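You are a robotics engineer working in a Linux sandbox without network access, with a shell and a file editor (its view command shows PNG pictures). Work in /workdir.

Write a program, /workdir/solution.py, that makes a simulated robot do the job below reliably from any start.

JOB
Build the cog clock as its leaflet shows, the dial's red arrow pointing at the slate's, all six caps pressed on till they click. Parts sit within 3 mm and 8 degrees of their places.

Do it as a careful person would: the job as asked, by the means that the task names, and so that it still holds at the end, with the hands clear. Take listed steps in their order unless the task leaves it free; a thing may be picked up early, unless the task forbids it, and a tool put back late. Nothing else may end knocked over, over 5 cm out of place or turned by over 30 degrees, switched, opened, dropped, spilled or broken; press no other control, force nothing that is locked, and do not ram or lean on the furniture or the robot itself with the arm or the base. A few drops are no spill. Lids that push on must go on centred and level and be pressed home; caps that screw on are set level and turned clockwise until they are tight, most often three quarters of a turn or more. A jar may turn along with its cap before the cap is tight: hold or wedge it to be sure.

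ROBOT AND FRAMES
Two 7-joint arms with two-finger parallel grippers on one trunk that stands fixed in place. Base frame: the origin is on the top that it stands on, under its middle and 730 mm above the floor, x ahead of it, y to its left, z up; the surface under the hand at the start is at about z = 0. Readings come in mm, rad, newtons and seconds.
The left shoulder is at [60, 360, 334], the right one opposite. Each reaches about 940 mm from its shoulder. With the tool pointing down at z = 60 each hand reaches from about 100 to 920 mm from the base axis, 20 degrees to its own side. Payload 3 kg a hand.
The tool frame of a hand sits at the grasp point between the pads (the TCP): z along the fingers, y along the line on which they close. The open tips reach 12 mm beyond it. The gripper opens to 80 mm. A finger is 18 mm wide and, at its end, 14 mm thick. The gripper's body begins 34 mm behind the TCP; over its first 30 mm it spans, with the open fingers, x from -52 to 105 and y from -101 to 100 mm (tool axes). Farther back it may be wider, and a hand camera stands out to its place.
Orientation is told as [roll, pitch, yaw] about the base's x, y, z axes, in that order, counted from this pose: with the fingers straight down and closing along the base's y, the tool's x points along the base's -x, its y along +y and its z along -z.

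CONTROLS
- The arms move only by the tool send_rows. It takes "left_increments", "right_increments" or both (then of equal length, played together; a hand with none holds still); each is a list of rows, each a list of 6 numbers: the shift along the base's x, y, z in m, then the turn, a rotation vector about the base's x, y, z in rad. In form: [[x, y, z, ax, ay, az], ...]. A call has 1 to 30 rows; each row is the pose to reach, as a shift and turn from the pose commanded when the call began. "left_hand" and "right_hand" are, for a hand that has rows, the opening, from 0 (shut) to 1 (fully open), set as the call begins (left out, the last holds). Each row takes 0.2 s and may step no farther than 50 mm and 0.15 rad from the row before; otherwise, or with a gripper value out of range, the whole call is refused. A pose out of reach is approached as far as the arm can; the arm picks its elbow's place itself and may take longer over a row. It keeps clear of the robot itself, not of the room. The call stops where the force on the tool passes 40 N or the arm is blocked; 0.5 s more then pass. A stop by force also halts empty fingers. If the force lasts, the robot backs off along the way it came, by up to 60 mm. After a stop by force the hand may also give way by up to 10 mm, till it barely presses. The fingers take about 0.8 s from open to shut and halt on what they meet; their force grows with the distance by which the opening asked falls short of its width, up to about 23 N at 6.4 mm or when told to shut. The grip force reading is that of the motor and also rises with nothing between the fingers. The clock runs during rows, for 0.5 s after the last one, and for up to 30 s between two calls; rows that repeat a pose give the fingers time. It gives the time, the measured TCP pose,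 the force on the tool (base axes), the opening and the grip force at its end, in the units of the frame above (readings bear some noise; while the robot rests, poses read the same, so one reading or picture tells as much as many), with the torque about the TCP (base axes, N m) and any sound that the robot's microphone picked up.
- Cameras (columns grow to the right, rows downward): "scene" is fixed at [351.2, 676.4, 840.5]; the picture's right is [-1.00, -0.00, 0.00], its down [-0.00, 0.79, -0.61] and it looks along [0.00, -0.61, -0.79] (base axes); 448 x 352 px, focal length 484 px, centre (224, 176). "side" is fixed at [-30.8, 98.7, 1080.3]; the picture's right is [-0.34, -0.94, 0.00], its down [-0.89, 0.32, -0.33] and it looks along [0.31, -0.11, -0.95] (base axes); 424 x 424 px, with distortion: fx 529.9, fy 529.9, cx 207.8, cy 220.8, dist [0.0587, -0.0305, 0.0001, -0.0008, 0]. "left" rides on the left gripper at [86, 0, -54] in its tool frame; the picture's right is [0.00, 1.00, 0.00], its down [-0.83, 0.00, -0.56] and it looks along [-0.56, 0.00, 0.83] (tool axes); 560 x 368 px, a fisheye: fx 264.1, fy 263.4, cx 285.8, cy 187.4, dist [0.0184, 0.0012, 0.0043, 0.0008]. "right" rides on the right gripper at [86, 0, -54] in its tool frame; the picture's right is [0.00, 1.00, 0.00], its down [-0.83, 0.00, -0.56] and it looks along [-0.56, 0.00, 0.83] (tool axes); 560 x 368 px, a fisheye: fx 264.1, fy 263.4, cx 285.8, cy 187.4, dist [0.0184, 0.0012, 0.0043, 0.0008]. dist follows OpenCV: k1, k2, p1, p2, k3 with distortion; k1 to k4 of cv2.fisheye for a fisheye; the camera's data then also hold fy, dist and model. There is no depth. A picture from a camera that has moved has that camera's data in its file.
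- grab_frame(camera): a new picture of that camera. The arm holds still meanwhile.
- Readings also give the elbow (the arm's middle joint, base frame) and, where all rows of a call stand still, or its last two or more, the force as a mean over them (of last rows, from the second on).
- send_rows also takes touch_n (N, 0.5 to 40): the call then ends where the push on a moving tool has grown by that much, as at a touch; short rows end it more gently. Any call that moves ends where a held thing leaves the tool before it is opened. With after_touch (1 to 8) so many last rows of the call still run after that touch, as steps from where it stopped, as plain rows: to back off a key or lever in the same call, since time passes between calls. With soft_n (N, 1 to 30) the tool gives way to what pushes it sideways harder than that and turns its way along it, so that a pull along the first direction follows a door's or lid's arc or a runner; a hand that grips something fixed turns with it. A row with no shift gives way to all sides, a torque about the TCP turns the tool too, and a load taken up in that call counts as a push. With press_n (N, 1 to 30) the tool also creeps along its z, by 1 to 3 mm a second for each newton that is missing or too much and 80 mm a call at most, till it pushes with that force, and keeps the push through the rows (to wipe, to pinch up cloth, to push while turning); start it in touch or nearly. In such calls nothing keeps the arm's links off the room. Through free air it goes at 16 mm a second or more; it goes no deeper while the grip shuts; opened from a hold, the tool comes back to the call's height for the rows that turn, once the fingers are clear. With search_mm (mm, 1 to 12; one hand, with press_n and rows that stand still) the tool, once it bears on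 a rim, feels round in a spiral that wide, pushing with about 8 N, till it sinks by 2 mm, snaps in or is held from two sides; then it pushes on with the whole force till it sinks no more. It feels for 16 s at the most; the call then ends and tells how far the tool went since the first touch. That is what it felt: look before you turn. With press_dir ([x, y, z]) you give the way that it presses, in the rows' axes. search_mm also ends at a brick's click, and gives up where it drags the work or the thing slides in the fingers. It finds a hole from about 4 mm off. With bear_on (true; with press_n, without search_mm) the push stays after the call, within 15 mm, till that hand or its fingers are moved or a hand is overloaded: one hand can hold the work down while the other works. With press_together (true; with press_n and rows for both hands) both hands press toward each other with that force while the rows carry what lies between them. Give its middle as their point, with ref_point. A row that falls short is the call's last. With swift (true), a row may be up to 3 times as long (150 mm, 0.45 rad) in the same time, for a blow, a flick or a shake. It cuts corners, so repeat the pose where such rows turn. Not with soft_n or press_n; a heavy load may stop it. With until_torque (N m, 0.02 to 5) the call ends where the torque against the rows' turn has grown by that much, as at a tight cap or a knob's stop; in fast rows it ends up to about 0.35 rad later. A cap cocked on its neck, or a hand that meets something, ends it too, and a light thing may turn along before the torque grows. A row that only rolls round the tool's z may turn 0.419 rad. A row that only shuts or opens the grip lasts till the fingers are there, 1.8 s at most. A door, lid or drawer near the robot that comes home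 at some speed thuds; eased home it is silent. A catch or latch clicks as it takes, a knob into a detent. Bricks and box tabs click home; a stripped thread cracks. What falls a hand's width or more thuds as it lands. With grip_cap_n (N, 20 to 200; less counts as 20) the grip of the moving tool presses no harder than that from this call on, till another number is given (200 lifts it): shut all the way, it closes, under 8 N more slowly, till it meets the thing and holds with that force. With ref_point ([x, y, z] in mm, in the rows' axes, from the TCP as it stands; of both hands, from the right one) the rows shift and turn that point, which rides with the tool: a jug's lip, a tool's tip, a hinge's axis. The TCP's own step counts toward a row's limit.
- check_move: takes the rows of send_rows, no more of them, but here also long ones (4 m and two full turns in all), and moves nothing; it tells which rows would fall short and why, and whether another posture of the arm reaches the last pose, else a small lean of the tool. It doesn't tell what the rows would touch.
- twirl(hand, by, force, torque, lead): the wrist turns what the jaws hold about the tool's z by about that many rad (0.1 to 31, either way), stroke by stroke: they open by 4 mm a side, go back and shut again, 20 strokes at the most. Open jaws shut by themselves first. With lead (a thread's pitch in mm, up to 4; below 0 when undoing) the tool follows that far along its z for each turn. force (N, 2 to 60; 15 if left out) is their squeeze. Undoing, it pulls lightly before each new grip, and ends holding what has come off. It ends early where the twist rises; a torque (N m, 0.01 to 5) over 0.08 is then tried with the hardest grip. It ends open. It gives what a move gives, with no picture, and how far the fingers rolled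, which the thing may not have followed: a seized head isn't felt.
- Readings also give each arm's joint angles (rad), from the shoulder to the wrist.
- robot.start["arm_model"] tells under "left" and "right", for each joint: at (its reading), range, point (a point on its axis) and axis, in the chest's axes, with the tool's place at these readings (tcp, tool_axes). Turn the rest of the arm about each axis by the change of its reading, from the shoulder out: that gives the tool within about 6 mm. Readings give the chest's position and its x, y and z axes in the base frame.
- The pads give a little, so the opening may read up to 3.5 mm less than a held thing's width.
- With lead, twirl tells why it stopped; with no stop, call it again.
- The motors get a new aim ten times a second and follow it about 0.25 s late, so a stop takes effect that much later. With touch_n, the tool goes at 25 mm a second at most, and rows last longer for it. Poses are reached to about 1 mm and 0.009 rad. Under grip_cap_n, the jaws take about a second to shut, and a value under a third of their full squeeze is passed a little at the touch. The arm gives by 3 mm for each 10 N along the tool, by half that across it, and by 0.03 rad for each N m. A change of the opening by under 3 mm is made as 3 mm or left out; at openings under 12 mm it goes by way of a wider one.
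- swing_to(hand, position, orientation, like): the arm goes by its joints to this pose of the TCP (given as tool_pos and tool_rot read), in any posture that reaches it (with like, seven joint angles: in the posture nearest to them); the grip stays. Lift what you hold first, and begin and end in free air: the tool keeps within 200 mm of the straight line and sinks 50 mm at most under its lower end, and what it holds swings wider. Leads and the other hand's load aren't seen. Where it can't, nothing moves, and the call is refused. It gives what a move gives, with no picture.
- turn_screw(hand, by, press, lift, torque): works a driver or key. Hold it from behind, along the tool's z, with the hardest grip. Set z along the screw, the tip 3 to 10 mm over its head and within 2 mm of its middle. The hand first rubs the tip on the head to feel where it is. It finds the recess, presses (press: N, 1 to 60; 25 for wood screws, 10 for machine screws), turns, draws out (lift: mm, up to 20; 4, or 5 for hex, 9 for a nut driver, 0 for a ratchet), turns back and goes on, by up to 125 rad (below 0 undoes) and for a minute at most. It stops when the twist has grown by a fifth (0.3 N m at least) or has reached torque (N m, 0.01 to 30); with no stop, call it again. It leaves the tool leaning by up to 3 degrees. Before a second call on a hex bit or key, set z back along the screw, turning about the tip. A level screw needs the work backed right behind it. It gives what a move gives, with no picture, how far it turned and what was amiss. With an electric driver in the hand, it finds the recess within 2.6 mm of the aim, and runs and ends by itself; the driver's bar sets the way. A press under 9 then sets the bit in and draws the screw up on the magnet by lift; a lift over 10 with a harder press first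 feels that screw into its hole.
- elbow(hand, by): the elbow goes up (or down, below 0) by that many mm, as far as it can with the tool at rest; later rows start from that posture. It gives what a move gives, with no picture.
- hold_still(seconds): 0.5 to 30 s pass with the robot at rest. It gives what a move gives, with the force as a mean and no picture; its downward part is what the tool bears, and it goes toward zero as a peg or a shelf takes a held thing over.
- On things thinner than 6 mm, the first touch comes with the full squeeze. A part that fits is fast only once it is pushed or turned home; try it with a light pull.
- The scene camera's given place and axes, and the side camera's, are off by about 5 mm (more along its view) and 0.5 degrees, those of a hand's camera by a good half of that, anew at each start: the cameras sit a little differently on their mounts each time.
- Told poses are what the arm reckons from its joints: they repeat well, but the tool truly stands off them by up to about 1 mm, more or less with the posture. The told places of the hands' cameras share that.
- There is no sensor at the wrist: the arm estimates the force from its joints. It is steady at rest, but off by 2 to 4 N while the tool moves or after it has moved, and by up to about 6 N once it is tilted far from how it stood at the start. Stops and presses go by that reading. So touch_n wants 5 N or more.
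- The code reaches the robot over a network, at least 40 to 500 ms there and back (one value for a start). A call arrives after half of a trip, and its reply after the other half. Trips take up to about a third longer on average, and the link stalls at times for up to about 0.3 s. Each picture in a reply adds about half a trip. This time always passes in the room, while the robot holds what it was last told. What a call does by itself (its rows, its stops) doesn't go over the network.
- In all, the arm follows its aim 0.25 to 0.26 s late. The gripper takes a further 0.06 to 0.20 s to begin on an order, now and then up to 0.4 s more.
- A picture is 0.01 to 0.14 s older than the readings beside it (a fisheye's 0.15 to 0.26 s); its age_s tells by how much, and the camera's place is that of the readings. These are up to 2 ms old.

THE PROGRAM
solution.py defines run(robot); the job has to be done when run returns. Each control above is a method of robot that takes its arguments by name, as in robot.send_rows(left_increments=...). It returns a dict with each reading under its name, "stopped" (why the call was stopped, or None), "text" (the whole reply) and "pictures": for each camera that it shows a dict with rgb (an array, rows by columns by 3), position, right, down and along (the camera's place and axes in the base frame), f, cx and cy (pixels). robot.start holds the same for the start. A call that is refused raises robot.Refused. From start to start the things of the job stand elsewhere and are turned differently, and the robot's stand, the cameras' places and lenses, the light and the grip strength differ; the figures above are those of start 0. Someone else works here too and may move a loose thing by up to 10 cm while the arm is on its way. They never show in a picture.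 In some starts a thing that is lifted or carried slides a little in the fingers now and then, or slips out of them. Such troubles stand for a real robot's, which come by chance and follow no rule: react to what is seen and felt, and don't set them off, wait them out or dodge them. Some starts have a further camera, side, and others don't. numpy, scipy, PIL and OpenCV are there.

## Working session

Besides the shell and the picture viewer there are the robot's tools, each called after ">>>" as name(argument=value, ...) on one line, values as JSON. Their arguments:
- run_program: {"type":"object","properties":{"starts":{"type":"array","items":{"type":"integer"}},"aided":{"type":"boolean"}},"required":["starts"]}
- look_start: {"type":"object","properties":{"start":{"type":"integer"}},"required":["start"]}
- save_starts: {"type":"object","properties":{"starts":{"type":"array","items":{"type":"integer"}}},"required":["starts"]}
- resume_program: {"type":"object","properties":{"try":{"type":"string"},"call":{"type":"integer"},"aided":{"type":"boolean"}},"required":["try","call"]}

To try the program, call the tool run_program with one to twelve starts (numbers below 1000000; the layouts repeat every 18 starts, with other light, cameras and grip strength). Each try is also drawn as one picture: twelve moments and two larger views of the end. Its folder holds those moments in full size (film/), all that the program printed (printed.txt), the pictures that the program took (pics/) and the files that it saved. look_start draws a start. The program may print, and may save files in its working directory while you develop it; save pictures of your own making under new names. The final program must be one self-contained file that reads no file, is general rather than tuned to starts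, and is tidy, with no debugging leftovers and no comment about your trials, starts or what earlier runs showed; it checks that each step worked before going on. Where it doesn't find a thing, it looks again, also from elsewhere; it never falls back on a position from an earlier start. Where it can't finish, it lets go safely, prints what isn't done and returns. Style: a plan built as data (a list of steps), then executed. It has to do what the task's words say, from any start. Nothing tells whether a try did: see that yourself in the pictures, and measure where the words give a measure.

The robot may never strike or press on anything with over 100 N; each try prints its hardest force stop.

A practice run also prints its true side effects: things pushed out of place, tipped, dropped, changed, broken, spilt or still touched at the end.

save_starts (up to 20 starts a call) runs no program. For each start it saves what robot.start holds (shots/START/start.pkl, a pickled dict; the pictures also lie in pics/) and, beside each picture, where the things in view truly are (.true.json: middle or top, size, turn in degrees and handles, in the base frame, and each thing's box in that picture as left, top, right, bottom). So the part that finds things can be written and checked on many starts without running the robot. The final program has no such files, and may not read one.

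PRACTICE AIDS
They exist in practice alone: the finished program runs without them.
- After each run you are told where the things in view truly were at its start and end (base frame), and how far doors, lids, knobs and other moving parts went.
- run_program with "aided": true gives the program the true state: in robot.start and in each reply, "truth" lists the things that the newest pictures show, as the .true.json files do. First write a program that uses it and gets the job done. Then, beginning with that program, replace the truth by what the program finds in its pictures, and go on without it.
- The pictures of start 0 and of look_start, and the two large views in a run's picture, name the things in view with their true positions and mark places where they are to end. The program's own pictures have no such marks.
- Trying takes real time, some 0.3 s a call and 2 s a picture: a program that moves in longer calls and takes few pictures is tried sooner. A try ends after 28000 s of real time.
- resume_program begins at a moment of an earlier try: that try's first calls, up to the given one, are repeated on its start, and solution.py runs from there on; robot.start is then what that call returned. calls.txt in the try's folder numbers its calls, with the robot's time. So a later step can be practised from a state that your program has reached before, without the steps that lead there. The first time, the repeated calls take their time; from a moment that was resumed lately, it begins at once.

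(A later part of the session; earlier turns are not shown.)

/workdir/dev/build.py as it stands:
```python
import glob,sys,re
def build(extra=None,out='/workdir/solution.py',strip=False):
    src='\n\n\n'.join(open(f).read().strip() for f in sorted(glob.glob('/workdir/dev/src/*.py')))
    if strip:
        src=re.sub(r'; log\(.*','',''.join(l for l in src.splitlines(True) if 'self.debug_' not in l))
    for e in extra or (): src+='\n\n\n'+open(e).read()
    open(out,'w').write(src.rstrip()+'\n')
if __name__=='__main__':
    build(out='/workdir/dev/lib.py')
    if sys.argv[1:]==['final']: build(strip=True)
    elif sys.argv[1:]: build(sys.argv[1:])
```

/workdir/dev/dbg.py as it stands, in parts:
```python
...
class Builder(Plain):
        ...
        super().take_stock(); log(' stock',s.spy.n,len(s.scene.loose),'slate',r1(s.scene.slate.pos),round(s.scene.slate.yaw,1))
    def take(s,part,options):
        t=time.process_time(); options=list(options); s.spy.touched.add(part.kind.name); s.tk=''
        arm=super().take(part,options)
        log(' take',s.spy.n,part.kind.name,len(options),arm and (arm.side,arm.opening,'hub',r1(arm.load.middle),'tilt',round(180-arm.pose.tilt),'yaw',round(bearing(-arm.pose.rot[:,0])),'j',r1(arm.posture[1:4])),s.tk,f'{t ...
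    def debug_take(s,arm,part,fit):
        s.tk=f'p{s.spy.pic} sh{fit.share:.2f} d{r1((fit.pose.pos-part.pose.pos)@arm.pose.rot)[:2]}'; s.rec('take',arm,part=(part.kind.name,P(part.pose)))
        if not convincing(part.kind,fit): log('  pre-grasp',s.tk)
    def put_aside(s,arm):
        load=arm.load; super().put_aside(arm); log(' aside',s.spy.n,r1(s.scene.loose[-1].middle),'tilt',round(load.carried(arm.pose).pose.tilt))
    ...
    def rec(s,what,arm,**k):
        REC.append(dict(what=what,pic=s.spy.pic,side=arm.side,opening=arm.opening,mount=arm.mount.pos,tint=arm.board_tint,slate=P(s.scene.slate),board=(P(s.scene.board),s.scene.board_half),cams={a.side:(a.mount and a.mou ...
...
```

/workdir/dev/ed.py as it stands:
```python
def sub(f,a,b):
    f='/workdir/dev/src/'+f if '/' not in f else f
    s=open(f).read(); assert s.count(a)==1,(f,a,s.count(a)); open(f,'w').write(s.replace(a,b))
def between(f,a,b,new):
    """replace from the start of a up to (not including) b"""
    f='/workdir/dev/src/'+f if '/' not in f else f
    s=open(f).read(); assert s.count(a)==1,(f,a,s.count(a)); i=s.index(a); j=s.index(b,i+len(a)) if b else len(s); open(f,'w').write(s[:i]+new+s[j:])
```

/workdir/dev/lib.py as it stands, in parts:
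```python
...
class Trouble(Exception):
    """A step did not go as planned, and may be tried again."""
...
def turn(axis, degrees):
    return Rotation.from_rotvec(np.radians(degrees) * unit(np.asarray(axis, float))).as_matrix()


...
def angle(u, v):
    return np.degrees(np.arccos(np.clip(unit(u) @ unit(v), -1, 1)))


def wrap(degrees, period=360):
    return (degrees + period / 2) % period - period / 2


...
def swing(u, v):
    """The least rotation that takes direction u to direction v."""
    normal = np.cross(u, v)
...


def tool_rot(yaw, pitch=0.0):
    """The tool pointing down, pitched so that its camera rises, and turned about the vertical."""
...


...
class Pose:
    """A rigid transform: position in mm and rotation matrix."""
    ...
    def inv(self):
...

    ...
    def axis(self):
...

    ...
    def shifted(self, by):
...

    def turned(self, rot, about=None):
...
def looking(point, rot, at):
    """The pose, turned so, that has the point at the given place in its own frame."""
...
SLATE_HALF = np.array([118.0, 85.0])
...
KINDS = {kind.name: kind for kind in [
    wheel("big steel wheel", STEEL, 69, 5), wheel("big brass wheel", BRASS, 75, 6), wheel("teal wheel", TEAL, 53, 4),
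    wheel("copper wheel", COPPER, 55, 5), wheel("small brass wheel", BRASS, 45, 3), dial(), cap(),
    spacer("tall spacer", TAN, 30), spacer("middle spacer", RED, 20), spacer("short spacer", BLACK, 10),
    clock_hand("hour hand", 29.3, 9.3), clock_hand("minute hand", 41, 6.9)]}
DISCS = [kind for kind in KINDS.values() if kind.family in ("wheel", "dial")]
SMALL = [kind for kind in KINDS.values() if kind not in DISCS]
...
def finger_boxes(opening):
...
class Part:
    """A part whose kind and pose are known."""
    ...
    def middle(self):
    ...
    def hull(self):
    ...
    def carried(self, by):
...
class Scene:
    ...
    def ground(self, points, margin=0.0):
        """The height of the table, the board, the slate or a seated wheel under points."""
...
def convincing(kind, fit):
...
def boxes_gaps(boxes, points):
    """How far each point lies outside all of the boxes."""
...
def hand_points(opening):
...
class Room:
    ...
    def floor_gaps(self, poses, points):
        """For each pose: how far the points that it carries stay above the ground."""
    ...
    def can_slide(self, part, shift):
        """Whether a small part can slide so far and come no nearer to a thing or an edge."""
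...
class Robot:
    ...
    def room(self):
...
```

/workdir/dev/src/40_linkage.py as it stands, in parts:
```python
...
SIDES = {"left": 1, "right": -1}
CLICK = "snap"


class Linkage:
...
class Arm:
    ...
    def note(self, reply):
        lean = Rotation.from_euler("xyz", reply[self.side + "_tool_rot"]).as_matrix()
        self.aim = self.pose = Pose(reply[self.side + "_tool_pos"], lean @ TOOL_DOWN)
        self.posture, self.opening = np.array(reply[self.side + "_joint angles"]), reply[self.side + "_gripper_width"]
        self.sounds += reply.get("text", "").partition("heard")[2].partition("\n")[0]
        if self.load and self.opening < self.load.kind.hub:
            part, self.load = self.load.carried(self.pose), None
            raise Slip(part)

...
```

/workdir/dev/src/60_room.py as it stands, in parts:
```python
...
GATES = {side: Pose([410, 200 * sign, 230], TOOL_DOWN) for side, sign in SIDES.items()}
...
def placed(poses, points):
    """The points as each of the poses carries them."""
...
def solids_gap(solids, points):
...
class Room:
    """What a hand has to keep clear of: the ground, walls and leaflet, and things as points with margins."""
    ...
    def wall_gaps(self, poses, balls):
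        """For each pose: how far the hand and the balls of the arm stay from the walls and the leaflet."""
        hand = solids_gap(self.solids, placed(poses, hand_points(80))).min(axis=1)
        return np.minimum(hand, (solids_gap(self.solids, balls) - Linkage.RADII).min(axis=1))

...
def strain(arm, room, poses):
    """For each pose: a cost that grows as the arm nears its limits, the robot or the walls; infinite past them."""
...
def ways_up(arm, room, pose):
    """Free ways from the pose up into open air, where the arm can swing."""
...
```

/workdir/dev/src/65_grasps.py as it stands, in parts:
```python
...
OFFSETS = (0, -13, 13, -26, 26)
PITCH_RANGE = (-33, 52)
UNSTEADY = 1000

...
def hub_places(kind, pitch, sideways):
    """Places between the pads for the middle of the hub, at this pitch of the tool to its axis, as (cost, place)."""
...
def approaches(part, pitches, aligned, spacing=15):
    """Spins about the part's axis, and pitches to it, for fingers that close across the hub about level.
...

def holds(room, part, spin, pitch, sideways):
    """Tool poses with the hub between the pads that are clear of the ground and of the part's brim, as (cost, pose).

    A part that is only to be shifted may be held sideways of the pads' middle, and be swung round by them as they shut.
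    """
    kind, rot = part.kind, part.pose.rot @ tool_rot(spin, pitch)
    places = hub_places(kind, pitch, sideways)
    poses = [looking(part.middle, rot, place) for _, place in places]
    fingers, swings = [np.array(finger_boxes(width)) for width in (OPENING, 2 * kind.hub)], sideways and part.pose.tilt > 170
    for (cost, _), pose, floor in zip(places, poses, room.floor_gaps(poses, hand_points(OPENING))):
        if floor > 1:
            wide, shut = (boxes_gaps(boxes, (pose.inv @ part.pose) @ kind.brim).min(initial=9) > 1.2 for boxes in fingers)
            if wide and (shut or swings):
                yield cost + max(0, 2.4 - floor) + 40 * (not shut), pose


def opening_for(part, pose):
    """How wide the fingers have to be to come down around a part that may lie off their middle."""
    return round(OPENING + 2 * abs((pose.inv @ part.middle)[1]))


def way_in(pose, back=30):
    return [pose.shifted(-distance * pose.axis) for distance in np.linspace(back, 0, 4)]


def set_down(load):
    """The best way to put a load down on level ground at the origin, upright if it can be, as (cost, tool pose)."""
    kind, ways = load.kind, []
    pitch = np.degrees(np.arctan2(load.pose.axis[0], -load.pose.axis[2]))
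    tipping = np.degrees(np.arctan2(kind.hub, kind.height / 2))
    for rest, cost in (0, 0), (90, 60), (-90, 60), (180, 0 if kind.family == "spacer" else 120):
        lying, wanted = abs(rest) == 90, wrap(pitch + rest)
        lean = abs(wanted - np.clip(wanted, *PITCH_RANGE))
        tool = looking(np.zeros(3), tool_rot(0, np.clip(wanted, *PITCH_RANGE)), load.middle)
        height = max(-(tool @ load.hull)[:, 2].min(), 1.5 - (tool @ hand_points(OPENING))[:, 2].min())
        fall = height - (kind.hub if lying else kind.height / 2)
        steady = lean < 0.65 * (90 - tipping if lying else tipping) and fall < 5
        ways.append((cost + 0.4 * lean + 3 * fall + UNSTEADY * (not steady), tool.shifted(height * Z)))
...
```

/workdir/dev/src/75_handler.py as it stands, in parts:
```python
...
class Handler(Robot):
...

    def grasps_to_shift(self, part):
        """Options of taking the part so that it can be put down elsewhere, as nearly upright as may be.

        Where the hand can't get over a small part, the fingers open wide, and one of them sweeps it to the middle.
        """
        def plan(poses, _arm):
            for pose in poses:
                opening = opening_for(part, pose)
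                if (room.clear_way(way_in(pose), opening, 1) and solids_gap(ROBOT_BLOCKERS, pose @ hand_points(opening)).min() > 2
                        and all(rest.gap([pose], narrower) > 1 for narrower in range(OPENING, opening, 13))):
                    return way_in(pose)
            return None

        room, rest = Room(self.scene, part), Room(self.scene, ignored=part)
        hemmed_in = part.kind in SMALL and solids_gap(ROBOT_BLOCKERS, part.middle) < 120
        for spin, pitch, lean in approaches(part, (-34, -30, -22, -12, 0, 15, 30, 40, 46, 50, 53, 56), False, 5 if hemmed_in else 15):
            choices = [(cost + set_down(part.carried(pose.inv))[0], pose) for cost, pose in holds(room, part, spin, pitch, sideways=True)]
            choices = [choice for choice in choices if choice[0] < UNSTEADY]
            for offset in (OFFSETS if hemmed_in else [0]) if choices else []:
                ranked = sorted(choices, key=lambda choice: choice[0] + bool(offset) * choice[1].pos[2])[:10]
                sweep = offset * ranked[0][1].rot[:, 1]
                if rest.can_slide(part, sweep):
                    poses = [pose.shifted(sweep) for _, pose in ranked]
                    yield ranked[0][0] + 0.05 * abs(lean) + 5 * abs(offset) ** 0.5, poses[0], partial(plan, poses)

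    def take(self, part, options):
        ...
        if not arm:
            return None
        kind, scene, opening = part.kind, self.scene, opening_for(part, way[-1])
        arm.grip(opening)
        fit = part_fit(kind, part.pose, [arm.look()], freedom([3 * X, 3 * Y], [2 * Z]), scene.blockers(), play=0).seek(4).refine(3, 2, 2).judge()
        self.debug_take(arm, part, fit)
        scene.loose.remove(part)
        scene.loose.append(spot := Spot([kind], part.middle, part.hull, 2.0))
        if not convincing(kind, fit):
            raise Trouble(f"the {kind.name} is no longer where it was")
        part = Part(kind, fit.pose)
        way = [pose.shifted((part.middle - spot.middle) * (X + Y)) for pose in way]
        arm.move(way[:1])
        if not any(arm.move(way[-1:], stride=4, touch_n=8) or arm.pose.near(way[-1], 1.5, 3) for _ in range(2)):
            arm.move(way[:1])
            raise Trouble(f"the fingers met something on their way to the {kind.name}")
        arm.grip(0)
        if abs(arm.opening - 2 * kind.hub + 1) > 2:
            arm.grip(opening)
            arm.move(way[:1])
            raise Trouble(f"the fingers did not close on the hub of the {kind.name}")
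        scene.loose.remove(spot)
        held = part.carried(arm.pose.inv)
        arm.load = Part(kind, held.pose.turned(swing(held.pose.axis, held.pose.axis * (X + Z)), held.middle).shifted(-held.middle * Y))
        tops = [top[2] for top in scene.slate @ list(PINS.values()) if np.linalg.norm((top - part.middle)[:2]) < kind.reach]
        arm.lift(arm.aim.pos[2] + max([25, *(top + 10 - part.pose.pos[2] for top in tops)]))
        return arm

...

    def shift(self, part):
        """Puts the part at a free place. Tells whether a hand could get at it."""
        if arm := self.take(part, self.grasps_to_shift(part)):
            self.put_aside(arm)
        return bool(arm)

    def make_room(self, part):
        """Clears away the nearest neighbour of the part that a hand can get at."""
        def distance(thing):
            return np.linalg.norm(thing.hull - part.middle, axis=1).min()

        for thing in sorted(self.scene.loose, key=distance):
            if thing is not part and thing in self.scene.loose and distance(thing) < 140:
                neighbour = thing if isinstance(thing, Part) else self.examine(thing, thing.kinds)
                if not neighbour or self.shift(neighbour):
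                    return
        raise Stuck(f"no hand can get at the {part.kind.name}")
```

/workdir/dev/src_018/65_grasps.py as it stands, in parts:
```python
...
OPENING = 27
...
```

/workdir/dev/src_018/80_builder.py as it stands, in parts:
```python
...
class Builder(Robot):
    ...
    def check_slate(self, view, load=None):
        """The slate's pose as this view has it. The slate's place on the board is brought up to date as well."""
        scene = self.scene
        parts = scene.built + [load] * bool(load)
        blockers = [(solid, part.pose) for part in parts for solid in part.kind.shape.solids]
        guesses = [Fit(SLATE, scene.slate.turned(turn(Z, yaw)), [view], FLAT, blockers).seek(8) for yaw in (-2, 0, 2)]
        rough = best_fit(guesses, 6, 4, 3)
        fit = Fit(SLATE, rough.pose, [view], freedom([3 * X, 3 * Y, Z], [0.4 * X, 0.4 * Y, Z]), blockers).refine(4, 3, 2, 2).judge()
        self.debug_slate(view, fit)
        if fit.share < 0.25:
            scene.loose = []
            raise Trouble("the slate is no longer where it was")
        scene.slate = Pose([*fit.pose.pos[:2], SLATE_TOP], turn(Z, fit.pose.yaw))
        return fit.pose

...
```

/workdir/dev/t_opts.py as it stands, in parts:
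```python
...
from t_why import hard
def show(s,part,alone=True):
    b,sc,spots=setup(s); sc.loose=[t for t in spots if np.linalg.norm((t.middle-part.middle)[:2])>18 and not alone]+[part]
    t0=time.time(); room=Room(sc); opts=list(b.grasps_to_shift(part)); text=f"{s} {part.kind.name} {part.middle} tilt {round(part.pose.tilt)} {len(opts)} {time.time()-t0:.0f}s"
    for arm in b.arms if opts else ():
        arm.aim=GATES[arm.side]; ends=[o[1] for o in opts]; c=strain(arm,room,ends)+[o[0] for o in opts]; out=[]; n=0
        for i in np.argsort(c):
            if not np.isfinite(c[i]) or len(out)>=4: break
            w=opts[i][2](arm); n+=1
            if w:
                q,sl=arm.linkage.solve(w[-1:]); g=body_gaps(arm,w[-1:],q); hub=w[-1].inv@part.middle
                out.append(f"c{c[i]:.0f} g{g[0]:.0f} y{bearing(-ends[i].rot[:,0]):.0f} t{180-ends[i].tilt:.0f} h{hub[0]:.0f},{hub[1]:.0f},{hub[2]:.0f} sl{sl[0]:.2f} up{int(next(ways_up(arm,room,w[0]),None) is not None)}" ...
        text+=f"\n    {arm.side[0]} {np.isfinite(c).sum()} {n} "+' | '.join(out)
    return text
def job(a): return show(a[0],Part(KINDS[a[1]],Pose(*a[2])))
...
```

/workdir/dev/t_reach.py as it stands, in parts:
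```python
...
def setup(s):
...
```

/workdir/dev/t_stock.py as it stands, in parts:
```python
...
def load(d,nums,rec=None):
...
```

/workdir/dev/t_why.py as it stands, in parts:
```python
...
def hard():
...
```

```bash
cd /workdir/dev; cat > /tmp/e.py <<'EOF'
from ed import *
between('65_grasps.py','def holds(','def way_in','''def holds(room, part, spin, pitch, sideways):
    """Tool poses with the hub between the pads that are clear of the ground and of the part's brim, as (cost, pose)."""
    kind, rot = part.kind, part.pose.rot @ tool_rot(spin, pitch)
    places = hub_places(kind, pitch, sideways)
    poses = [looking(part.middle, rot, place) for _, place in places]
    fingers = np.array(finger_boxes(2 * kind.hub) + finger_boxes(OPENING))
    for (cost, _), pose, floor in zip(places, poses, room.floor_gaps(poses, hand_points(OPENING))):
        if floor > 1 and boxes_gaps(fingers, (pose.inv @ part.pose) @ kind.brim).min(initial=9) > 1.2:
            yield cost + max(0, 2.4 - floor), pose


def steady_holds(room, part, spacing):
    """For each turn of the tool: the holds from which the part can be put down steadily, as nearly upright as may be."""
    for spin, pitch, lean in approaches(part, LEANS, False, spacing):
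        choices = [(cost + 0.05 * abs(lean) + set_down(part.carried(pose.inv))[0], pose) for cost, pose in holds(room, part, spin, pitch, True)]
        yield [choice for choice in choices if choice[0] < UNSTEADY]


def pinches(room, part, spacing):
    """For each turn of the tool: poses from which the fingers shut on a small part anyhow, swinging it round as they may."""
    places = list(product((0, -3, 3, -6, 6), [0], (6, 8.5, 11)))
    for yaw, lean in product(range(0, 360, spacing), LEANS):
        poses = [looking(part.middle, tool_rot(yaw, lean), place) for place in places]
        cost = 0.05 * abs(lean) + 0.3 * abs(wrap(angle(poses[0].rot[:, 1], part.pose.axis), 90))
        floors = room.floor_gaps(poses, hand_points(OPENING))
        yield [(cost + 2 * abs(x) + 0.5 * z, pose) for (x, _, z), pose, floor in zip(places, poses, floors) if floor > 1]


def opening_for(part, pose):
    """How wide the fingers have to be to come down around a hub that may lie askew, or off their middle."""
    held = part.carried(pose.inv)
    askew = abs(held.pose.axis[1])
    width = 2 * part.kind.hub * np.sqrt(max(0, 1 - askew ** 2)) + part.kind.height * askew + 2 * abs(held.middle[1])
    return round(np.clip(width + 11, OPENING, 80))


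''')
sub('65_grasps.py','PITCH_RANGE = (-33, 52)\n','LEANS = (-34, -30, -22, -12, 0, 15, 30, 40, 46, 50, 53, 56)\nPITCH_RANGE = (-33, 52)\n')
between('75_handler.py','    def grasps_to_shift','        def plan(','''    def grasps_to_shift(self, part, grips):
        """Options of taking the part by these grips so that it can be put down elsewhere.

        Where the hand can't get over a small part, the fingers open wide, and one of them sweeps it to the middle.
        """
''')
between('75_handler.py','        for spin, pitch, lean in approaches(part, (-34','    def take(','''        for choices in filter(None, grips(room, part, 5 if hemmed_in else 15)):
            for offset in OFFSETS if hemmed_in else [0]:
                ranked = sorted(choices, key=lambda choice: choice[0] + bool(offset) * choice[1].pos[2])[:10]
                sweep = offset * ranked[0][1].rot[:, 1]
                if rest.can_slide(part, sweep):
                    poses = [pose.shifted(sweep) for _, pose in ranked]
                    yield ranked[0][0] + 5 * abs(offset) ** 0.5, poses[0], partial(plan, poses)

''')
sub('75_handler.py','''        if not convincing(kind, fit):
            raise Trouble(f"the {kind.name} is no longer''','''        if fit.share < 0.25:
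            raise Trouble(f"the {kind.name} is no longer''')
sub('75_handler.py','''        if abs(arm.opening - 2 * kind.hub + 1) > 2:
''','''        held, across = part.carried(arm.pose.inv), abs(arm.opening - 2 * kind.hub + 1) < 2
        if not across and (arm.opening < SHUT or abs(held.pose.axis[1]) < 0.1 or kind in DISCS):
''')
sub('75_handler.py','''        held = part.carried(arm.pose.inv)
        arm.load = Part(kind, held.pose.turned(swing(held.pose.axis, held.pose.axis * (X + Z)), held.middle).shifted(-held.middle * Y))
''','''        squared = swing(held.pose.axis, held.pose.axis * (X + Z if across else Y))
        arm.load = Part(kind, held.pose.turned(squared, held.middle).shifted(-held.middle * Y))
''')
between('75_handler.py','\n\n    def shift(','    def make_room','''    def shift(self, part):
        """Puts the part at a free place. Tells whether a hand could get at it."""
        for grips in (steady_holds, pinches) if part.kind in SMALL else (steady_holds,):
            if arm := self.take(part, self.grasps_to_shift(part, grips)):
                self.put_aside(arm)
                return True
        return False

''')
sub('40_linkage.py','self.opening < self.load.kind.hub:','self.opening < SHUT:')
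sub('40_linkage.py','CLICK = "snap"\n','CLICK = "snap"\nSHUT = 5.0\n')
sub('/workdir/dev/dbg.py','if not convincing(part.kind,fit): log','if fit.share<0.3: log')
EOF
PYTHONPATH=/workdir/dev python /tmp/e.py && cd .. && python dev/build.py dev/dbg.py && cd dev && python - <<'EOF'
import re
s=open('t_opts.py').read()
s=s.replace("def show(s,part,alone=True):","def show(s,part,alone=True,grips=None):").replace("opts=list(b.grasps_to_shift(part))","opts=list(b.grasps_to_shift(part,grips))")
s=s[:s.index("def job")]+'''def job(a): p=Part(KINDS[a[1]],Pose(*a[2])); return '\\n'.join(show(a[0],p,True,g) for g in (steady_holds,pinches))
if __name__=='__main__':
    from multiprocessing import Pool
    H=[(s,p.kind.name,(p.pose.pos,p.pose.rot)) for s,p in hard() if (s,p.kind.name) in[(9,'hour hand'),(10,'short spacer')]]
    H+=[(9,r['found'][0],r['found'][1]) for r in pickle.load(open('/workdir/runs/025_start9/rec.pkl','rb'))[-1:]]
    for t in Pool(2).imap(job,H): print(t)
'''
open('t_opts.py','w').write(s)
EOF
time timeout 500 python t_opts.py
```

```text
9 hour hand [120.  40.   5.] tilt 180 190 3s
    l 21 21 
    r 9 9 
9 hour hand [120.  40.   5.] tilt 180 790 1s
    l 79 15 c59 g6 y-5 t30 h-6,-26,11 sl0.30 up1 | c65 g3 y-0 t30 h-6,-26,11 sl0.29 up1 | c66 g3 y-0 t40 h-6,-26,11 sl0.35 up1 | c75 g-3 y-170 t22 h6,13,11 sl0.28 up1
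    r 57 14 c59 g6 y-5 t30 h-6,-26,11 sl0.61 up1 | c65 g3 y-0 t30 h-6,-26,11 sl0.63 up1 | c66 g3 y-0 t40 h-6,-26,11 sl0.69 up1 | c85 g-4 y175 t22 h3,0,11 sl0.51 up1
10 short spacer [182. 313.   8.] tilt 90 192 1s
    l 4 4 
    r 19 19 c124 g-2 y-179 t30 h6,0,10 sl0.71 up1 | c159 g-4 y-179 t30 h6,13,12 sl0.66 up1
10 short spacer [182. 313.   8.] tilt 90 338 1s
    l 13 13 
    r 25 25 c62 g-2 y180 t30 h6,0,8 sl0.77 up1
9 cap [479. 181.   9.] tilt 87 0 0s
9 cap [479. 181.   9.] tilt 87 66 0s
    l 0 0 
    r 0 0 
real	0m7.313s
user	0m10.646s
sys	0m0.406s
```

```bash
cd /workdir; python dev/pics.py runs/025_start9 109 110; cd dev; cat > /tmp/a.py <<'EOF'
import sys; sys.path.insert(0,'/workdir/dev')
from t_reach import *
for s in range(18):
    b,sc,sp=setup(s); print(s,'board',(sc.board.pos[0]-sc.board_half[0]).round(),(sc.board.pos[0]+sc.board_half[0]).round(),'leaflet',sc.leaflet.pos[0].round(),np.round(sc.leaflet_span),end=' | ')
EOF
python /tmp/a.py
```

```text
0 board 191.0 519.0 leaflet 552.0 [-211.  209.] | 1 board 190.0 519.0 leaflet 549.0 [-217.  197.] | 2 board 191.0 520.0 leaflet 558.0 [-187.  233.] | 3 board 191.0 521.0 leaflet 550.0 [-211.  209.] | 4 board 189.0 519.0 leaflet 551.0 [-211.  212.] | 5 board 182.0 512.0 leaflet 546.0 [-226.  194.] | 6 board 190.0 520.0 leaflet 546.0 [-208.  209.] | 7 board 182.0 512.0 leaflet 546.0 [-169.  248.] | 8 board 140.0 469.0 leaflet 511.0 [-139.  287.] | 9 board 139.0 468.0 leaflet 495.0 [-208.  209.] | 10 board 191.0 521.0 leaflet 554.0 [-214.  206.] | 11 board 190.0 520.0 leaflet 549.0 [-208.  209.] | 12 board 190.0 520.0 leaflet 552.0 [-199.  230.] | 13 board 189.0 518.0 leaflet 546.0 [-244.  194.] | 14 board 191.0 520.0 leaflet 556.0 [-175.  245.] | 15 board 191.0 521.0 leaflet 550.0 [-208.  209.] | 16 board 191.0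 521.0 leaflet 554.0 [-253.  170.] | 17 board 141.0 470.0 leaflet 500.0 [-211.  209.] | 
```

View /workdir/view/a.png

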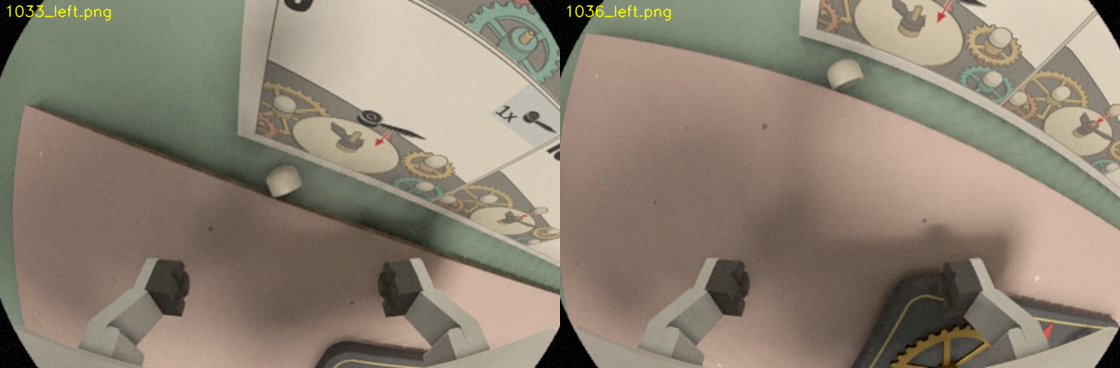

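```bash
cd /workdir/dev; cat > /tmp/e.py <<'EOF'
from ed import *
sub('60_room.py','''        """For each pose: how far the hand and the balls of the arm stay from the walls and the leaflet."""
        hand = solids_gap(self.solids, placed(poses, hand_points(80))).min(axis=1)
''','''        """For each pose: how far the hand and the balls of the arm stay from the walls and the leaflet; fingers may come nearer."""
        hand = (solids_gap(self.solids, placed(poses, hand_points(80))) + 12 * (hand_points(80)[:, 2] > -30)).min(axis=1)
''')
EOF
PYTHONPATH=/workdir/dev python /tmp/e.py && cd .. && python dev/build.py dev/dbg.py && cd dev && cat > t_edge.py <<'EOF'
from t_reach import *
def first(b,room,opts):
    best=None
    for arm in b.arms if opts else ():
        arm.aim=GATES[arm.side]; c=strain(arm,room,[o[1] for o in opts])+[o[0] for o in opts]
        for i in np.argsort(c)[:150]:
            if not np.isfinite(c[i]): break
            w=opts[i][2](arm)
            if w and np.isfinite(strain(arm,room,[*w,w[-1].shifted(25*Z)])).all() and next(ways_up(arm,room,w[0]),None): return c[i]
def job(seed):
    r=np.random.default_rng(seed); s=[9,0,17,4][seed%4]; b,sc,spots=setup(s); where=['far','near','slate','side'][seed//4%4]
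    k=KINDS[r.choice(['cap','cap','cap','short spacer','middle spacer','tall spacer'])]; rot=turn(Z,r.uniform(0,360))@turn(X,90) if r.random()<0.8 else turn(X,180*(k.name=='cap'))
    frame,half,z=(sc.slate,SLATE_HALF,12) if where=='slate' else (sc.board,sc.board_half,0)
    ax,sg={'far':(0,1),'near':(0,-1),'side':(1,r.choice([-1,1])),'slate':(r.integers(2),r.choice([-1,1]))}[where]
    out=frame.rot[:,ax]*sg; hull=(k.hull-k.core)@rot.T; loc=np.zeros(3); loc[ax]=sg*(half[ax]-(hull@out).min()+r.uniform(0,3)); loc[1-ax]=r.uniform(-1,1)*min(half[1-ax],250)
    mid=frame@loc; z=sc.ground(mid[None])[0]; mid[2]=z-hull[:,2].min(); part=Part(k,Pose(mid-rot@k.core,rot)); sc.loose=[part]; room=Room(sc)
    if (sc.leaflet.inv@part.hull)[:,0].max()>4 and abs(mid[1])<210: return ''
    for g in (steady_holds,pinches):
        c=first(b,room,list(b.grasps_to_shift(part,g)))
        if c is not None: return g.__name__[0]
    return f"\nFAIL {seed} L{s} {where} {k.name} {mid} tilt {part.pose.tilt:.0f} axis-out {angle(part.pose.axis,out):.0f}\n"
if __name__=='__main__':
    from multiprocessing import Pool
    print(''.join(Pool(2).imap(job,[int(a) for a in sys.argv[1:]] or range(96))).replace('\n\n','\n'))
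EOF
time timeout 560 python t_edge.py
```

```text
ps
FAIL 3 L4 far middle spacer [531. -33.   8.] tilt 90 axis-out 162
pspssppp
FAIL 12 L9 side short spacer [ 255. -377.    5.] tilt 0 axis-out 90
spspp
FAIL 19 L4 far short spacer [527. -95.   5.] tilt 0 axis-out 90
ppppppsp
FAIL 28 L9 side short spacer [155. 378.   5.] tilt 0 axis-out 90
FAIL 29 L0 side tall spacer [ 198. -388.    8.] tilt 90 axis-out 173
p
FAIL 31 L4 side short spacer [200. 381.   8.] tilt 90 axis-out 62
ppsppp
FAIL 38 L17 near cap [ 131. -282.    8.] tilt 90 axis-out 11
psppppp
FAIL 46 L17 side short spacer [169. 330.   8.] tilt 90 axis-out 82
sppss
FAIL 52 L9 near tall spacer [127. 235.   8.] tilt 90 axis-out 83
ppsppsspspsppp
FAIL 67 L4 far middle spacer [529. -34.   8.] tilt 90 axis-out 95
FAIL 68 L9 near cap [129. 238.   6.] tilt 180 axis-out 90
ppspppp
FAIL 76 L9 side short spacer [164. 380.   5.] tilt 0 axis-out 90
pspp
FAIL 81 L0 far cap [531.   1.   8.] tilt 90 axis-out 122
spsppppsssps
FAIL 94 L17 side cap [ 228. -431.    8.] tilt 90 axis-out 100
s
real	1m32.753s
user	3m0.660s
sys	0m1.176s
```

>>> run_program(starts=[0,2,10,12], aided=true)

```text
start 0: the program ran to its end; ended at 1438 s after 1067 calls; force stops 0; side effects: none; picture: runs/026_start0/film.png
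truly, at the start (base frame, mm): slate plaque middle [361.0, 34.0, 52.0], turned -4.0 degrees; big brass wheel middle [384.0, 304.0, 18.0], turned 28.0 degrees; copper wheel middle [486.0, 318.0, 18.0], turned 174.0 degrees; short spacer middle [205.0, 263.0, 17.0], turned -36.0 degrees; big steel wheel middle [543.0, -335.0, 13.0], turned -148.0 degrees; teal wheel middle [423.0, -290.0, 18.0], turned 10.0 degrees; short spacer middle [212.0, 296.0, 17.0], turned 179.0 degrees; small brass wheel middle [505.0, 210.0, 18.0], turned -4.0 degrees; middle spacer middle [271.0, 327.0, 22.0], turned -117.0 degrees; tall spacer middle [155.0, 176.0, 15.0], turned -78.0 degrees; clock dial middle [335.0, -292.0, 18.0], turned -90.0 degrees; hour hand middle [284.0, -117.0, 17.0], turned -49.0 degrees; minute hand middle [185.0, -56.0, 5.0], turned 90.0 degrees; pearl cap middle [195.0, 126.0, 18.0], turned -55.0 degrees; pearl cap middle [197.0, -199.0, 18.0], turned -54.0 degrees; pearl cap middle [217.0, 198.0, 18.0], turned 56.0 degrees
truly, at the end (base frame, mm): slate plaque middle [359.0, 34.0, 52.0], turned -4.0 degrees; big brass wheel middle [297.0, 68.0, 30.0], turned 116.0 degrees; copper wheel middle [281.0, 15.0, 40.0], turned 140.0 degrees; short spacer middle [281.0, 15.0, 29.0], turned -71.0 degrees; big steel wheel middle [418.0, -4.0, 30.0], turned 140.0 degrees; teal wheel middle [437.0, 46.0, 40.0], turned -4.0 degrees; short spacer middle [438.0, 46.0, 29.0], turned 177.0 degrees; small brass wheel middle [412.0, 83.0, 50.0], turned -7.0 degrees; middle spacer middle [412.0, 83.0, 34.0], turned -120.0 degrees; tall spacer middle [359.0, 34.0, 39.0], turned -85.0 degrees; clock dial middle [358.0, 35.0, 60.0], turned -5.0 degrees; hour hand middle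 [350.0, 41.0, 71.0], turned 53.0 degrees; minute hand middle [185.0, -56.0, 5.0], turned 90.0 degrees; pearl cap middle [195.0, 126.0, 18.0], turned -55.0 degrees; pearl cap middle [412.0, 83.0, 62.0], turned -60.0 degrees; pearl cap middle [418.0, -4.0, 42.0], turned 101.0 degrees
teal wheel: the teal wheel slipped out of the fingers
Stopping: no hand can get at the minute hand.
Not done: the minute hand on the centre pin.
Not done: the cap on the centre pin.

start 2: the program ran to its end; ended at 1520 s after 1048 calls; force stops 0; side effects: none; picture: runs/026_start2/film.png
truly, at the start (base frame, mm): slate plaque middle [391.0, -102.0, 52.0], turned 8.0 degrees; big brass wheel middle [514.0, 198.0, 18.0], turned -81.0 degrees; copper wheel middle [342.0, 214.0, 18.0], turned 164.0 degrees; short spacer middle [191.0, 145.0, 17.0], turned 132.0 degrees; big steel wheel middle [533.0, -403.0, 15.0], turned 64.0 degrees; teal wheel middle [486.0, -297.0, 18.0], turned 24.0 degrees; short spacer middle [272.0, 113.0, 17.0], turned -87.0 degrees; small brass wheel middle [381.0, 44.0, 18.0], turned -141.0 degrees; middle spacer middle [179.0, 218.0, 12.0], turned 153.0 degrees; tall spacer middle [282.0, 197.0, 27.0], turned 52.0 degrees; clock dial middle [328.0, -430.0, 18.0], turned -70.0 degrees; hour hand middle [199.0, -207.0, 17.0], turned 150.0 degrees; minute hand middle [223.0, -440.0, 17.0], turned 73.0 degrees; pearl cap middle [119.0, 34.0, 6.0], turned -37.0 degrees; pearl cap middle [151.0, -135.0, 6.0], turned -144.0 degrees; pearl cap middle [79.0, 59.0, 6.0], turned 95.0 degrees
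truly, at the end (base frame, mm): slate plaque middle [393.0, -101.0, 52.0], turned 8.0 degrees; big brass wheel middle [326.0, -80.0, 30.0], turned -52.0 degrees; copper wheel middle [322.0, -135.0, 40.0], turned -135.0 degrees; short spacer middle [468.0, -73.0, 29.0], turned -176.0 degrees; big steel wheel middle [460.0, -126.0, 30.0], turned 7.0 degrees; teal wheel middle [468.0, -73.0, 40.0], turned 8.0 degrees; short spacer middle [322.0, -135.0, 29.0], turned -81.0 degrees; small brass wheel middle [436.0, -42.0, 50.0], turned -112.0 degrees; middle spacer middle [436.0, -42.0, 34.0], turned 116.0 degrees; tall spacer middle [393.0, -101.0, 39.0], turned 47.0 degrees; clock dial middle [393.0, -101.0, 60.0], turned 9.0 degrees; hour hand middle [384.0, -97.0, 71.0], turned 65.0 degrees; minute hand middle [407.0, -90.0, 80.0], turned -52.0 degrees; pearl cap middle [436.0, -42.0, 62.0], turned -34.0 degrees; pearl cap middle [321.0, -135.0, 52.0], turned -138.0 degrees; pearl cap middle [393.0, -101.0, 91.0], turned 80.0 degrees
tall spacer: the tall spacer can't be brought to its pin as it is held
cap: the cap can't be brought to its pin as it is held
The clock is built.

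start 10: the program ran to its end; ended at 537 s after 343 calls; force stops 0; side effects: none; picture: runs/026_start10/film.png
truly, at the start (base frame, mm): slate plaque middle [397.0, -93.0, 52.0], turned 12.0 degrees; big brass wheel middle [344.0, 86.0, 18.0], turned 6.0 degrees; copper wheel middle [497.0, 187.0, 18.0], turned 2.0 degrees; short spacer middle [182.0, 313.0, 8.0], turned 94.0 degrees; big steel wheel middle [523.0, -344.0, 17.0], turned -45.0 degrees; teal wheel middle [422.0, -323.0, 18.0], turned 119.0 degrees; short spacer middle [257.0, 288.0, 17.0], turned 127.0 degrees; small brass wheel middle [353.0, 267.0, 18.0], turned 19.0 degrees; middle spacer middle [290.0, 403.0, 10.0], turned -54.0 degrees; tall spacer middle [299.0, 301.0, 27.0], turned 78.0 degrees; clock dial middle [307.0, -277.0, 18.0], turned 92.0 degrees; hour hand middle [237.0, 97.0, 17.0], turned -40.0 degrees; minute hand middle [136.0, -55.0, 5.0], turned 127.0 degrees; pearl cap middle [125.0, 136.0, 6.0], turned -97.0 degrees; pearl cap middle [205.0, -188.0, 18.0], turned 77.0 degrees; pearl cap middle [260.0, 231.0, 18.0], turned 53.0 degrees
truly, at the end (base frame, mm): slate plaque middle [398.0, -93.0, 52.0], turned 12.0 degrees; big brass wheel middle [330.0, -76.0, 30.0], turned 12.0 degrees; copper wheel middle [497.0, 187.0, 18.0], turned 2.0 degrees; short spacer middle [182.0, 313.0, 8.0], turned 94.0 degrees; big steel wheel middle [467.0, -113.0, 30.0], turned 83.0 degrees; teal wheel middle [422.0, -323.0, 18.0], turned 119.0 degrees; short spacer middle [329.0, -132.0, 29.0], turned 81.0 degrees; small brass wheel middle [353.0, 267.0, 18.0], turned 19.0 degrees; middle spacer middle [437.0, -32.0, 34.0], turned -101.0 degrees; tall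 spacer middle [399.0, -93.0, 39.0], turned 84.0 degrees; clock dial middle [307.0, -277.0, 18.0], turned 92.0 degrees; hour hand middle [237.0, 97.0, 17.0], turned -39.0 degrees; minute hand middle [136.0, -55.0, 5.0], turned 127.0 degrees; pearl cap middle [125.0, 136.0, 6.0], turned -97.0 degrees; pearl cap middle [205.0, -188.0, 18.0], turned 78.0 degrees; pearl cap middle [388.0, 169.0, 18.0], turned 66.0 degrees
Stopping: no hand can get at the short spacer.
Not done: the short spacer on the right pin.
Not done: the teal wheel on the right pin.
Not done: the copper wheel on the left pin.
Not done: the small brass wheel on the upper right pin.
Not done: the cap on the lower right pin.
Not done: the cap on the upper left pin.
Not done: the cap on the left pin.
Not done: the cap on the right pin.
Not done: the cap on the upper right pin.
Not done: the dial on the centre pin.
Not done: the hour hand on the centre pin.
Not done: the minute hand on the centre pin.
Not done: the cap on the centre pin.

start 12: the program ran to its end; ended at 1468 s after 986 calls; force stops 0; side effects: none; picture: runs/026_start12/film.png
truly, at the start (base frame, mm): slate plaque middle [365.0, -100.0, 52.0], turned -90.0 degrees; big brass wheel middle [530.0, 214.0, 16.0], turned -177.0 degrees; copper wheel middle [397.0, 77.0, 18.0], turned -25.0 degrees; short spacer middle [310.0, 48.0, 17.0], turned 55.0 degrees; big steel wheel middle [551.0, -424.0, 12.0], turned -35.0 degrees; teal wheel middle [483.0, -282.0, 18.0], turned -28.0 degrees; short spacer middle [255.0, 260.0, 17.0], turned -174.0 degrees; small brass wheel middle [374.0, 153.0, 18.0], turned 94.0 degrees; middle spacer middle [263.0, 196.0, 22.0], turned -103.0 degrees; tall spacer middle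 [303.0, 153.0, 27.0], turned -158.0 degrees; clock dial middle [322.0, -368.0, 18.0], turned -162.0 degrees; hour hand middle [213.0, -65.0, 17.0], turned 23.0 degrees; minute hand middle [242.0, -121.0, 17.0], turned -40.0 degrees; pearl cap middle [106.0, 35.0, 6.0], turned 135.0 degrees; pearl cap middle [202.0, -191.0, 18.0], turned -88.0 degrees; pearl cap middle [251.0, 107.0, 18.0], turned 84.0 degrees
truly, at the end (base frame, mm): slate plaque middle [368.0, -100.0, 52.0], turned -90.0 degrees; big brass wheel middle [398.0, -35.0, 30.0], turned 150.0 degrees; copper wheel middle [344.0, -24.0, 40.0], turned -90.0 degrees; short spacer middle [343.0, -24.0, 29.0], turned -2.0 degrees; big steel wheel middle [334.0, -162.0, 30.0], turned 52.0 degrees; teal wheel middle [385.0, -178.0, 40.0], turned 0.0 degrees; short spacer middle [385.0, -178.0, 29.0], turned -177.0 degrees; small brass wheel middle [420.0, -150.0, 50.0], turned 151.0 degrees; middle spacer middle [420.0, -149.0, 34.0], turned -88.0 degrees; tall spacer middle [368.0, -100.0, 39.0], turned -151.0 degrees; clock dial middle [368.0, -99.0, 60.0], turned -92.0 degrees; hour hand middle [374.0, -91.0, 71.0], turned -32.0 degrees; minute hand middle [376.0, -115.0, 80.0], turned -150.0 degrees; pearl cap middle [385.0, -178.0, 52.0], turned 141.0 degrees; pearl cap middle [398.0, -36.0, 42.0], turned -79.0 degrees; pearl cap middle [334.0, -162.0, 42.0], turned 40.0 degrees
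The clock is built.
```

```bash
cd /workdir; python dev/brief.py 026_start0,026_start10 | cut -c1-420; python dev/brief.py 026_start2,026_start12 | grep -v "take\|aside" | cut -c1-330
```

```text
== 026_start0
[4 big steel wheel lower right]  stock 33 19 slate [360.8 33.3 24.0] -3.9
 examine 46 p10 [542.5 -337.0 5.0] 10 -> (big steel wheel [542.1 -335.2 13.3] e[-0.9 -0.2 0.3] tilt 12/12 ey -1.2) 3s
[72 big brass wheel upper left] [117 tall spacer centre]  take 144 tall spacer 96 (left 15.4 hub [-0.1 -0.0 16.0] tilt 25 yaw -28 j [0.0 0.2 3.0]) p21 sh0.65 d[0.2 -0.2] 6s
[155 middle spacer upper right]   MOVED 163 middle spacer [271.0 327.0 22.0] [247.0 255.0 22.0] hand passed at 42.7
 examine 170 p25 [268.8 326.7 17.0] 10 -> None 1s
 stock 223 16 slate [360.6 33.5 24.0] -3.9
[272 short spacer left] [332 short spacer right] [382 teal wheel right]   # 408 send_rows {} [466.2 -153.5 89.6] F [-1.6 -0.8 1.6] w 0.0 the held thing left the tool
  TROUBLE the teal wheel slipped out of the fingers
[444 copper wheel left] [485 small brass wheel upper right]   entry 522 False nudgebrink 0 [0.2 0.5] at [-0.6 1.1] depth 2.9 left
  entry 529 False nudgebrink -1 [-0.5 -0.7] at [-1.0 0.2] depth 3.1 left
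  entry 534 False nudgebrink 1 [0.8 0.1] at [-0.5 0.9] depth 3.1 left
[546 cap lower right]   seated 592 1.8
[600 cap upper left] [648 cap left] [705 cap right] [756 cap upper right]   seated 804 2.1
[812 dial centre] [855 hour hand centre] [883 minute hand centre]  examine 898 p107 [182.5 -71.2 5.0] 10 -> (hour hand [184.3 -72.2 6.4] tilt 83) 6s
 stock 956 2 slate [358.6 33.7 24.0] -3.8
 examine 975 p118 [182.3 -71.5 5.0] 10 -> (short spacer [184.6 -72.8 5.3] tilt 86) 5s
 stock 1028 2 slate [358.6 33.7 24.0] -3.8
 examine 1061 p131 [182.3 -71.5 5.0] 10 -> (minute hand [184.3 -72.5 7.5] e[-0.9 0.2 0.7] tilt 90/90 ey -83.2) 6s
 take 1061 minute hand 0 None  0s
 take 1061 minute hand 4 None  1s
 take 1061 minute hand 140 None  2s
FAILED no hand can get at the minute hand
END 1067 p131 t 1438 cpu 130
== 026_start10
[4 big steel wheel lower right]  stock 33 21 slate [398.7 -91.6 24.0] 12.1
 examine 46 p10 [524.4 -343.4 5.0] 10 -> (big steel wheel [523.7 -342.7 16.9] e[0.7 1.3 -0.1] tilt 20/20 ey 2.6) 3s
[70 big brass wheel upper left] [109 tall spacer centre]  take 136 tall spacer 96 (left 15.0 hub [-0.1 -0.0 16.7] tilt 25 yaw -11 j [0.0 0.0 2.9]) p21 sh0.74 d[0.0 0.2] 13s
[148 middle spacer upper right] [183 short spacer left]   entry 230 False nudgebrink 0 [0.2 -0.4] at [-0.2 -0.8] depth 3.3 left
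[242 short spacer right]  examine 282 p40 [182.8 314.4 5.0] 10 -> (short spacer [183.9 314.1 8.0] e[1.9 1.1 -0.0] tilt 90/90 ey 0.0) 5s
 take 282 short spacer 0 None  0s
 take 282 short spacer 94 None  2s
 take 282 short spacer 190 None  2s
 take 304 cap 2365 (left 14.8 hub [-3.4 -0.0 12.9] tilt 53 yaw -61 j [0.2 -0.0 2.8]) p43 sh0.79 d[-0.1 0.1] 14s
 aside 309 [309.0 170.3 18.1] tilt 1
 take 309 short spacer 0 None  0s
 take 309 short spacer 94 None  2s
 take 309 short spacer 190 None  2s
 aside 337 [389.0 169.7 18.1] tilt 0
 take 337 short spacer 0 None  0s
 take 337 short spacer 94 None  2s
 take 337 short spacer 190 None  2s
FAILED no hand can get at the short spacer
END 343 p46 t 537 cpu 84
== 026_start2
[4 big steel wheel lower right]  stock 33 19 slate [392.0 -101.9 24.0] 8.0
 examine 47 p10 [532.1 -404.1 5.0] 10 -> (big steel wheel [534.6 -403.0 14.7] e[1.6 -0.0 -0.3] tilt 15/15 ey -0.2) 3s
[74 big brass wheel upper left] [113 tall spacer centre]   TROUBLE the tall spacer cant be brought to its pin as it is held
  MOVED 153 copper wheel [342.0 214.0 18.0] [285.0 223.0 18.0] hand passed at 36.6
[169 middle spacer upper right]  examine 184 p28 [178.9 220.1 5.0] 10 -> (middle spacer [179.4 218.6 10.8] e[0.5 0.6 -1.2] tilt 23/24 ey 0.0) 2s
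  ELBOW left 160 [433.9 -42.0 90.4] [-1.4 -0.7 2.2 2.2 1.2 0.8 1.2]
  NEAR POST left [1.1 58.6 101.4 187.7 227.3 231.1 317.2 318.2] 251.6 [-1.4 -0.7 2.2 2.2 1.2 0.8 1.2]
  NEAR POST left [-0.3 56.3 99.8 185.6 225.8 230.0 315.5 317.3] 251.6 [-1.4 -0.7 2.2 2.2 1.2 0.8 1.2]
  NEAR POST left [-1.7 54.6 100.8 182.6 226.4 229.9 316.1 318.0] 252.0 [-1.4 -0.7 2.2 2.2 1.2 0.8 1.2]
  NEAR POST left [-2.3 54.3 103.6 181.3 229.0 231.7 318.9 319.9] 253.8 [-1.4 -0.7 2.2 2.2 1.2 0.8 1.2]
  NEAR POST left [-2.5 53.5 100.7 181.1 226.1 229.5 315.9 317.7] 251.9 [-1.4 -0.7 2.2 2.2 1.2 0.8 1.2]
  NEAR POST left [-5.2 49.9 101.8 175.2 226.3 228.7 316.0 317.9] 252.0 [-1.4 -0.7 2.2 2.2 1.2 0.8 1.1]
  NEAR POST left [-17.9 45.1 106.6 148.3 226.9 225.1 316.3 318.1] 252.1 [-1.5 -0.8 2.3 2.1 1.3 0.8 1.1]
  NEAR POST left [-19.0 45.5 106.3 147.7 226.1 224.2 315.5 317.3] 252.2 [-1.5 -0.8 2.3 2.1 1.3 0.8 1.1]
  NEAR POST left [-19.2 46.0 106.7 147.9 226.4 224.3 315.8 317.5] 251.9 [-1.5 -0.8 2.3 2.1 1.3 0.8 1.1]
  NEAR POST left [3.8 61.6 97.8 194.0 225.1 230.4 315.0 316.6] 251.5 [-1.4 -0.7 2.2 2.2 1.1 0.8 1.2]
[234 short spacer left] [271 short spacer right] [309 teal wheel right] [355 copper wheel left]  examine 375 p51 [338.8 211.5 17.0] 10 -> None 2s
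 stock 420 13 slate [393.1 -101.2 24.0] 8.1
[459 small brass wheel upper right] [496 cap lower right] [533 cap upper left]  examine 553 p77 [264.1 -353.6 17.0] 10 -> (cap [264.5 -352.0 16.5] tilt 2) 2s
  TROUBLE the cap cant be brought to its pin as it is held
  seated 820 1.5
[828 dial centre]   entry 857 False nudgebrink 0 [0.0 0.1] at [0.3 0.6] depth 1.4 right
  entry 864 False nudgebrink -1 [-0.6 0.3] at [-0.6 0.2] depth -0.2 right
[876 hour hand centre] [922 minute hand centre]   ELBOW right 93 [390.4 -102.6 130.1] [0.3 0.1 0.2 2.6 -1.8 0.0 -1.3]
  ELBOW right 100 [388.7 -103.4 125.2] [0.3 0.1 0.2 2.6 -1.8 0.0 -1.3]
END 1048 p129 t 1520 cpu 286
== 026_start12
[4 big steel wheel lower right]  stock 33 17 slate [364.1 -100.4 24.0] -90.3
 examine 47 p10 [549.9 -427.5 5.0] 10 -> (big steel wheel [551.5 -424.4 13.3] e[0.5 -0.4 1.3] tilt 12/11 ey 0.6) 3s
[73 big brass wheel upper left]  examine 92 p15 [527.3 212.6 5.0] 10 -> (big brass wheel [530.2 213.8 14.8] e[0.2 -0.2 -1.2] tilt 15/15 ey -0.7) 3s
  entry 108 False nudgebrink 0 [0.0 0.1] at [-0.8 -0.5] depth 2.8 left
  entry 115 False nudgebrink -1 [-0.7 -0.6] at [-0.7 -0.8] depth 2.9 left
[126 tall spacer centre] [162 middle spacer upper right]   entry 193 False nudgebrink 0 [-0.4 -0.3] at [-0.9 -0.6] depth 2.8 left
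[204 short spacer left] [241 short spacer right] [306 teal wheel right]   entry 348 False nudgebrink 0 [0.3 -0.1] at [-0.2 0.7] depth 3.2 right
[359 copper wheel left] [402 small brass wheel upper right] [439 cap lower right]   load 467 p65 firm sh0.59 net22 d[-0.4 0.1 -0.1] r[-0.0 -0.0] e[-0.7 -0.5 1.0] tilt 0/0 ey 0.0 | SLID sh0.77 net34 d[1.4 0.1 -1.7] r[-0.0 0.0]
  seated 474 3.4
[482 cap upper left] [539 cap left]   seated 574 1.5
[654 cap upper right]  examine 673 p86 [174.0 -260.2 5.0] 10 -> (cap [177.1 -259.6 8.5] tilt 88) 2s
 examine 697 p89 [289.6 -552.7 8.0] 12 -> (cap [290.1 -552.9 8.0] tilt 90) 1s
  ELBOW right 88 [288.1 -553.8 19.6] [-0.4 0.3 -0.1 2.7 2.1 0.1 -2.6]
  seated 738 1.5
[746 dial centre] [781 hour hand centre]   confirm 807 p103 sh0.14 d[0.2 -0.1 -0.7] dyaw 1.0 e[0.1 -0.1 -0.7] tilt 0/0 ey 0.6
[815 minute hand centre]   confirm 837 p107 sh0.23 d[0.2 0.0 0.0] dyaw -0.8 e[0.9 -0.2 0.5] tilt 0/0 ey -0.8
[845 cap centre]  stock 904 2 slate [367.3 -100.5 24.0] -90.1
  seated 972 1.9
END 986 p125 t 1467 cpu 137
```

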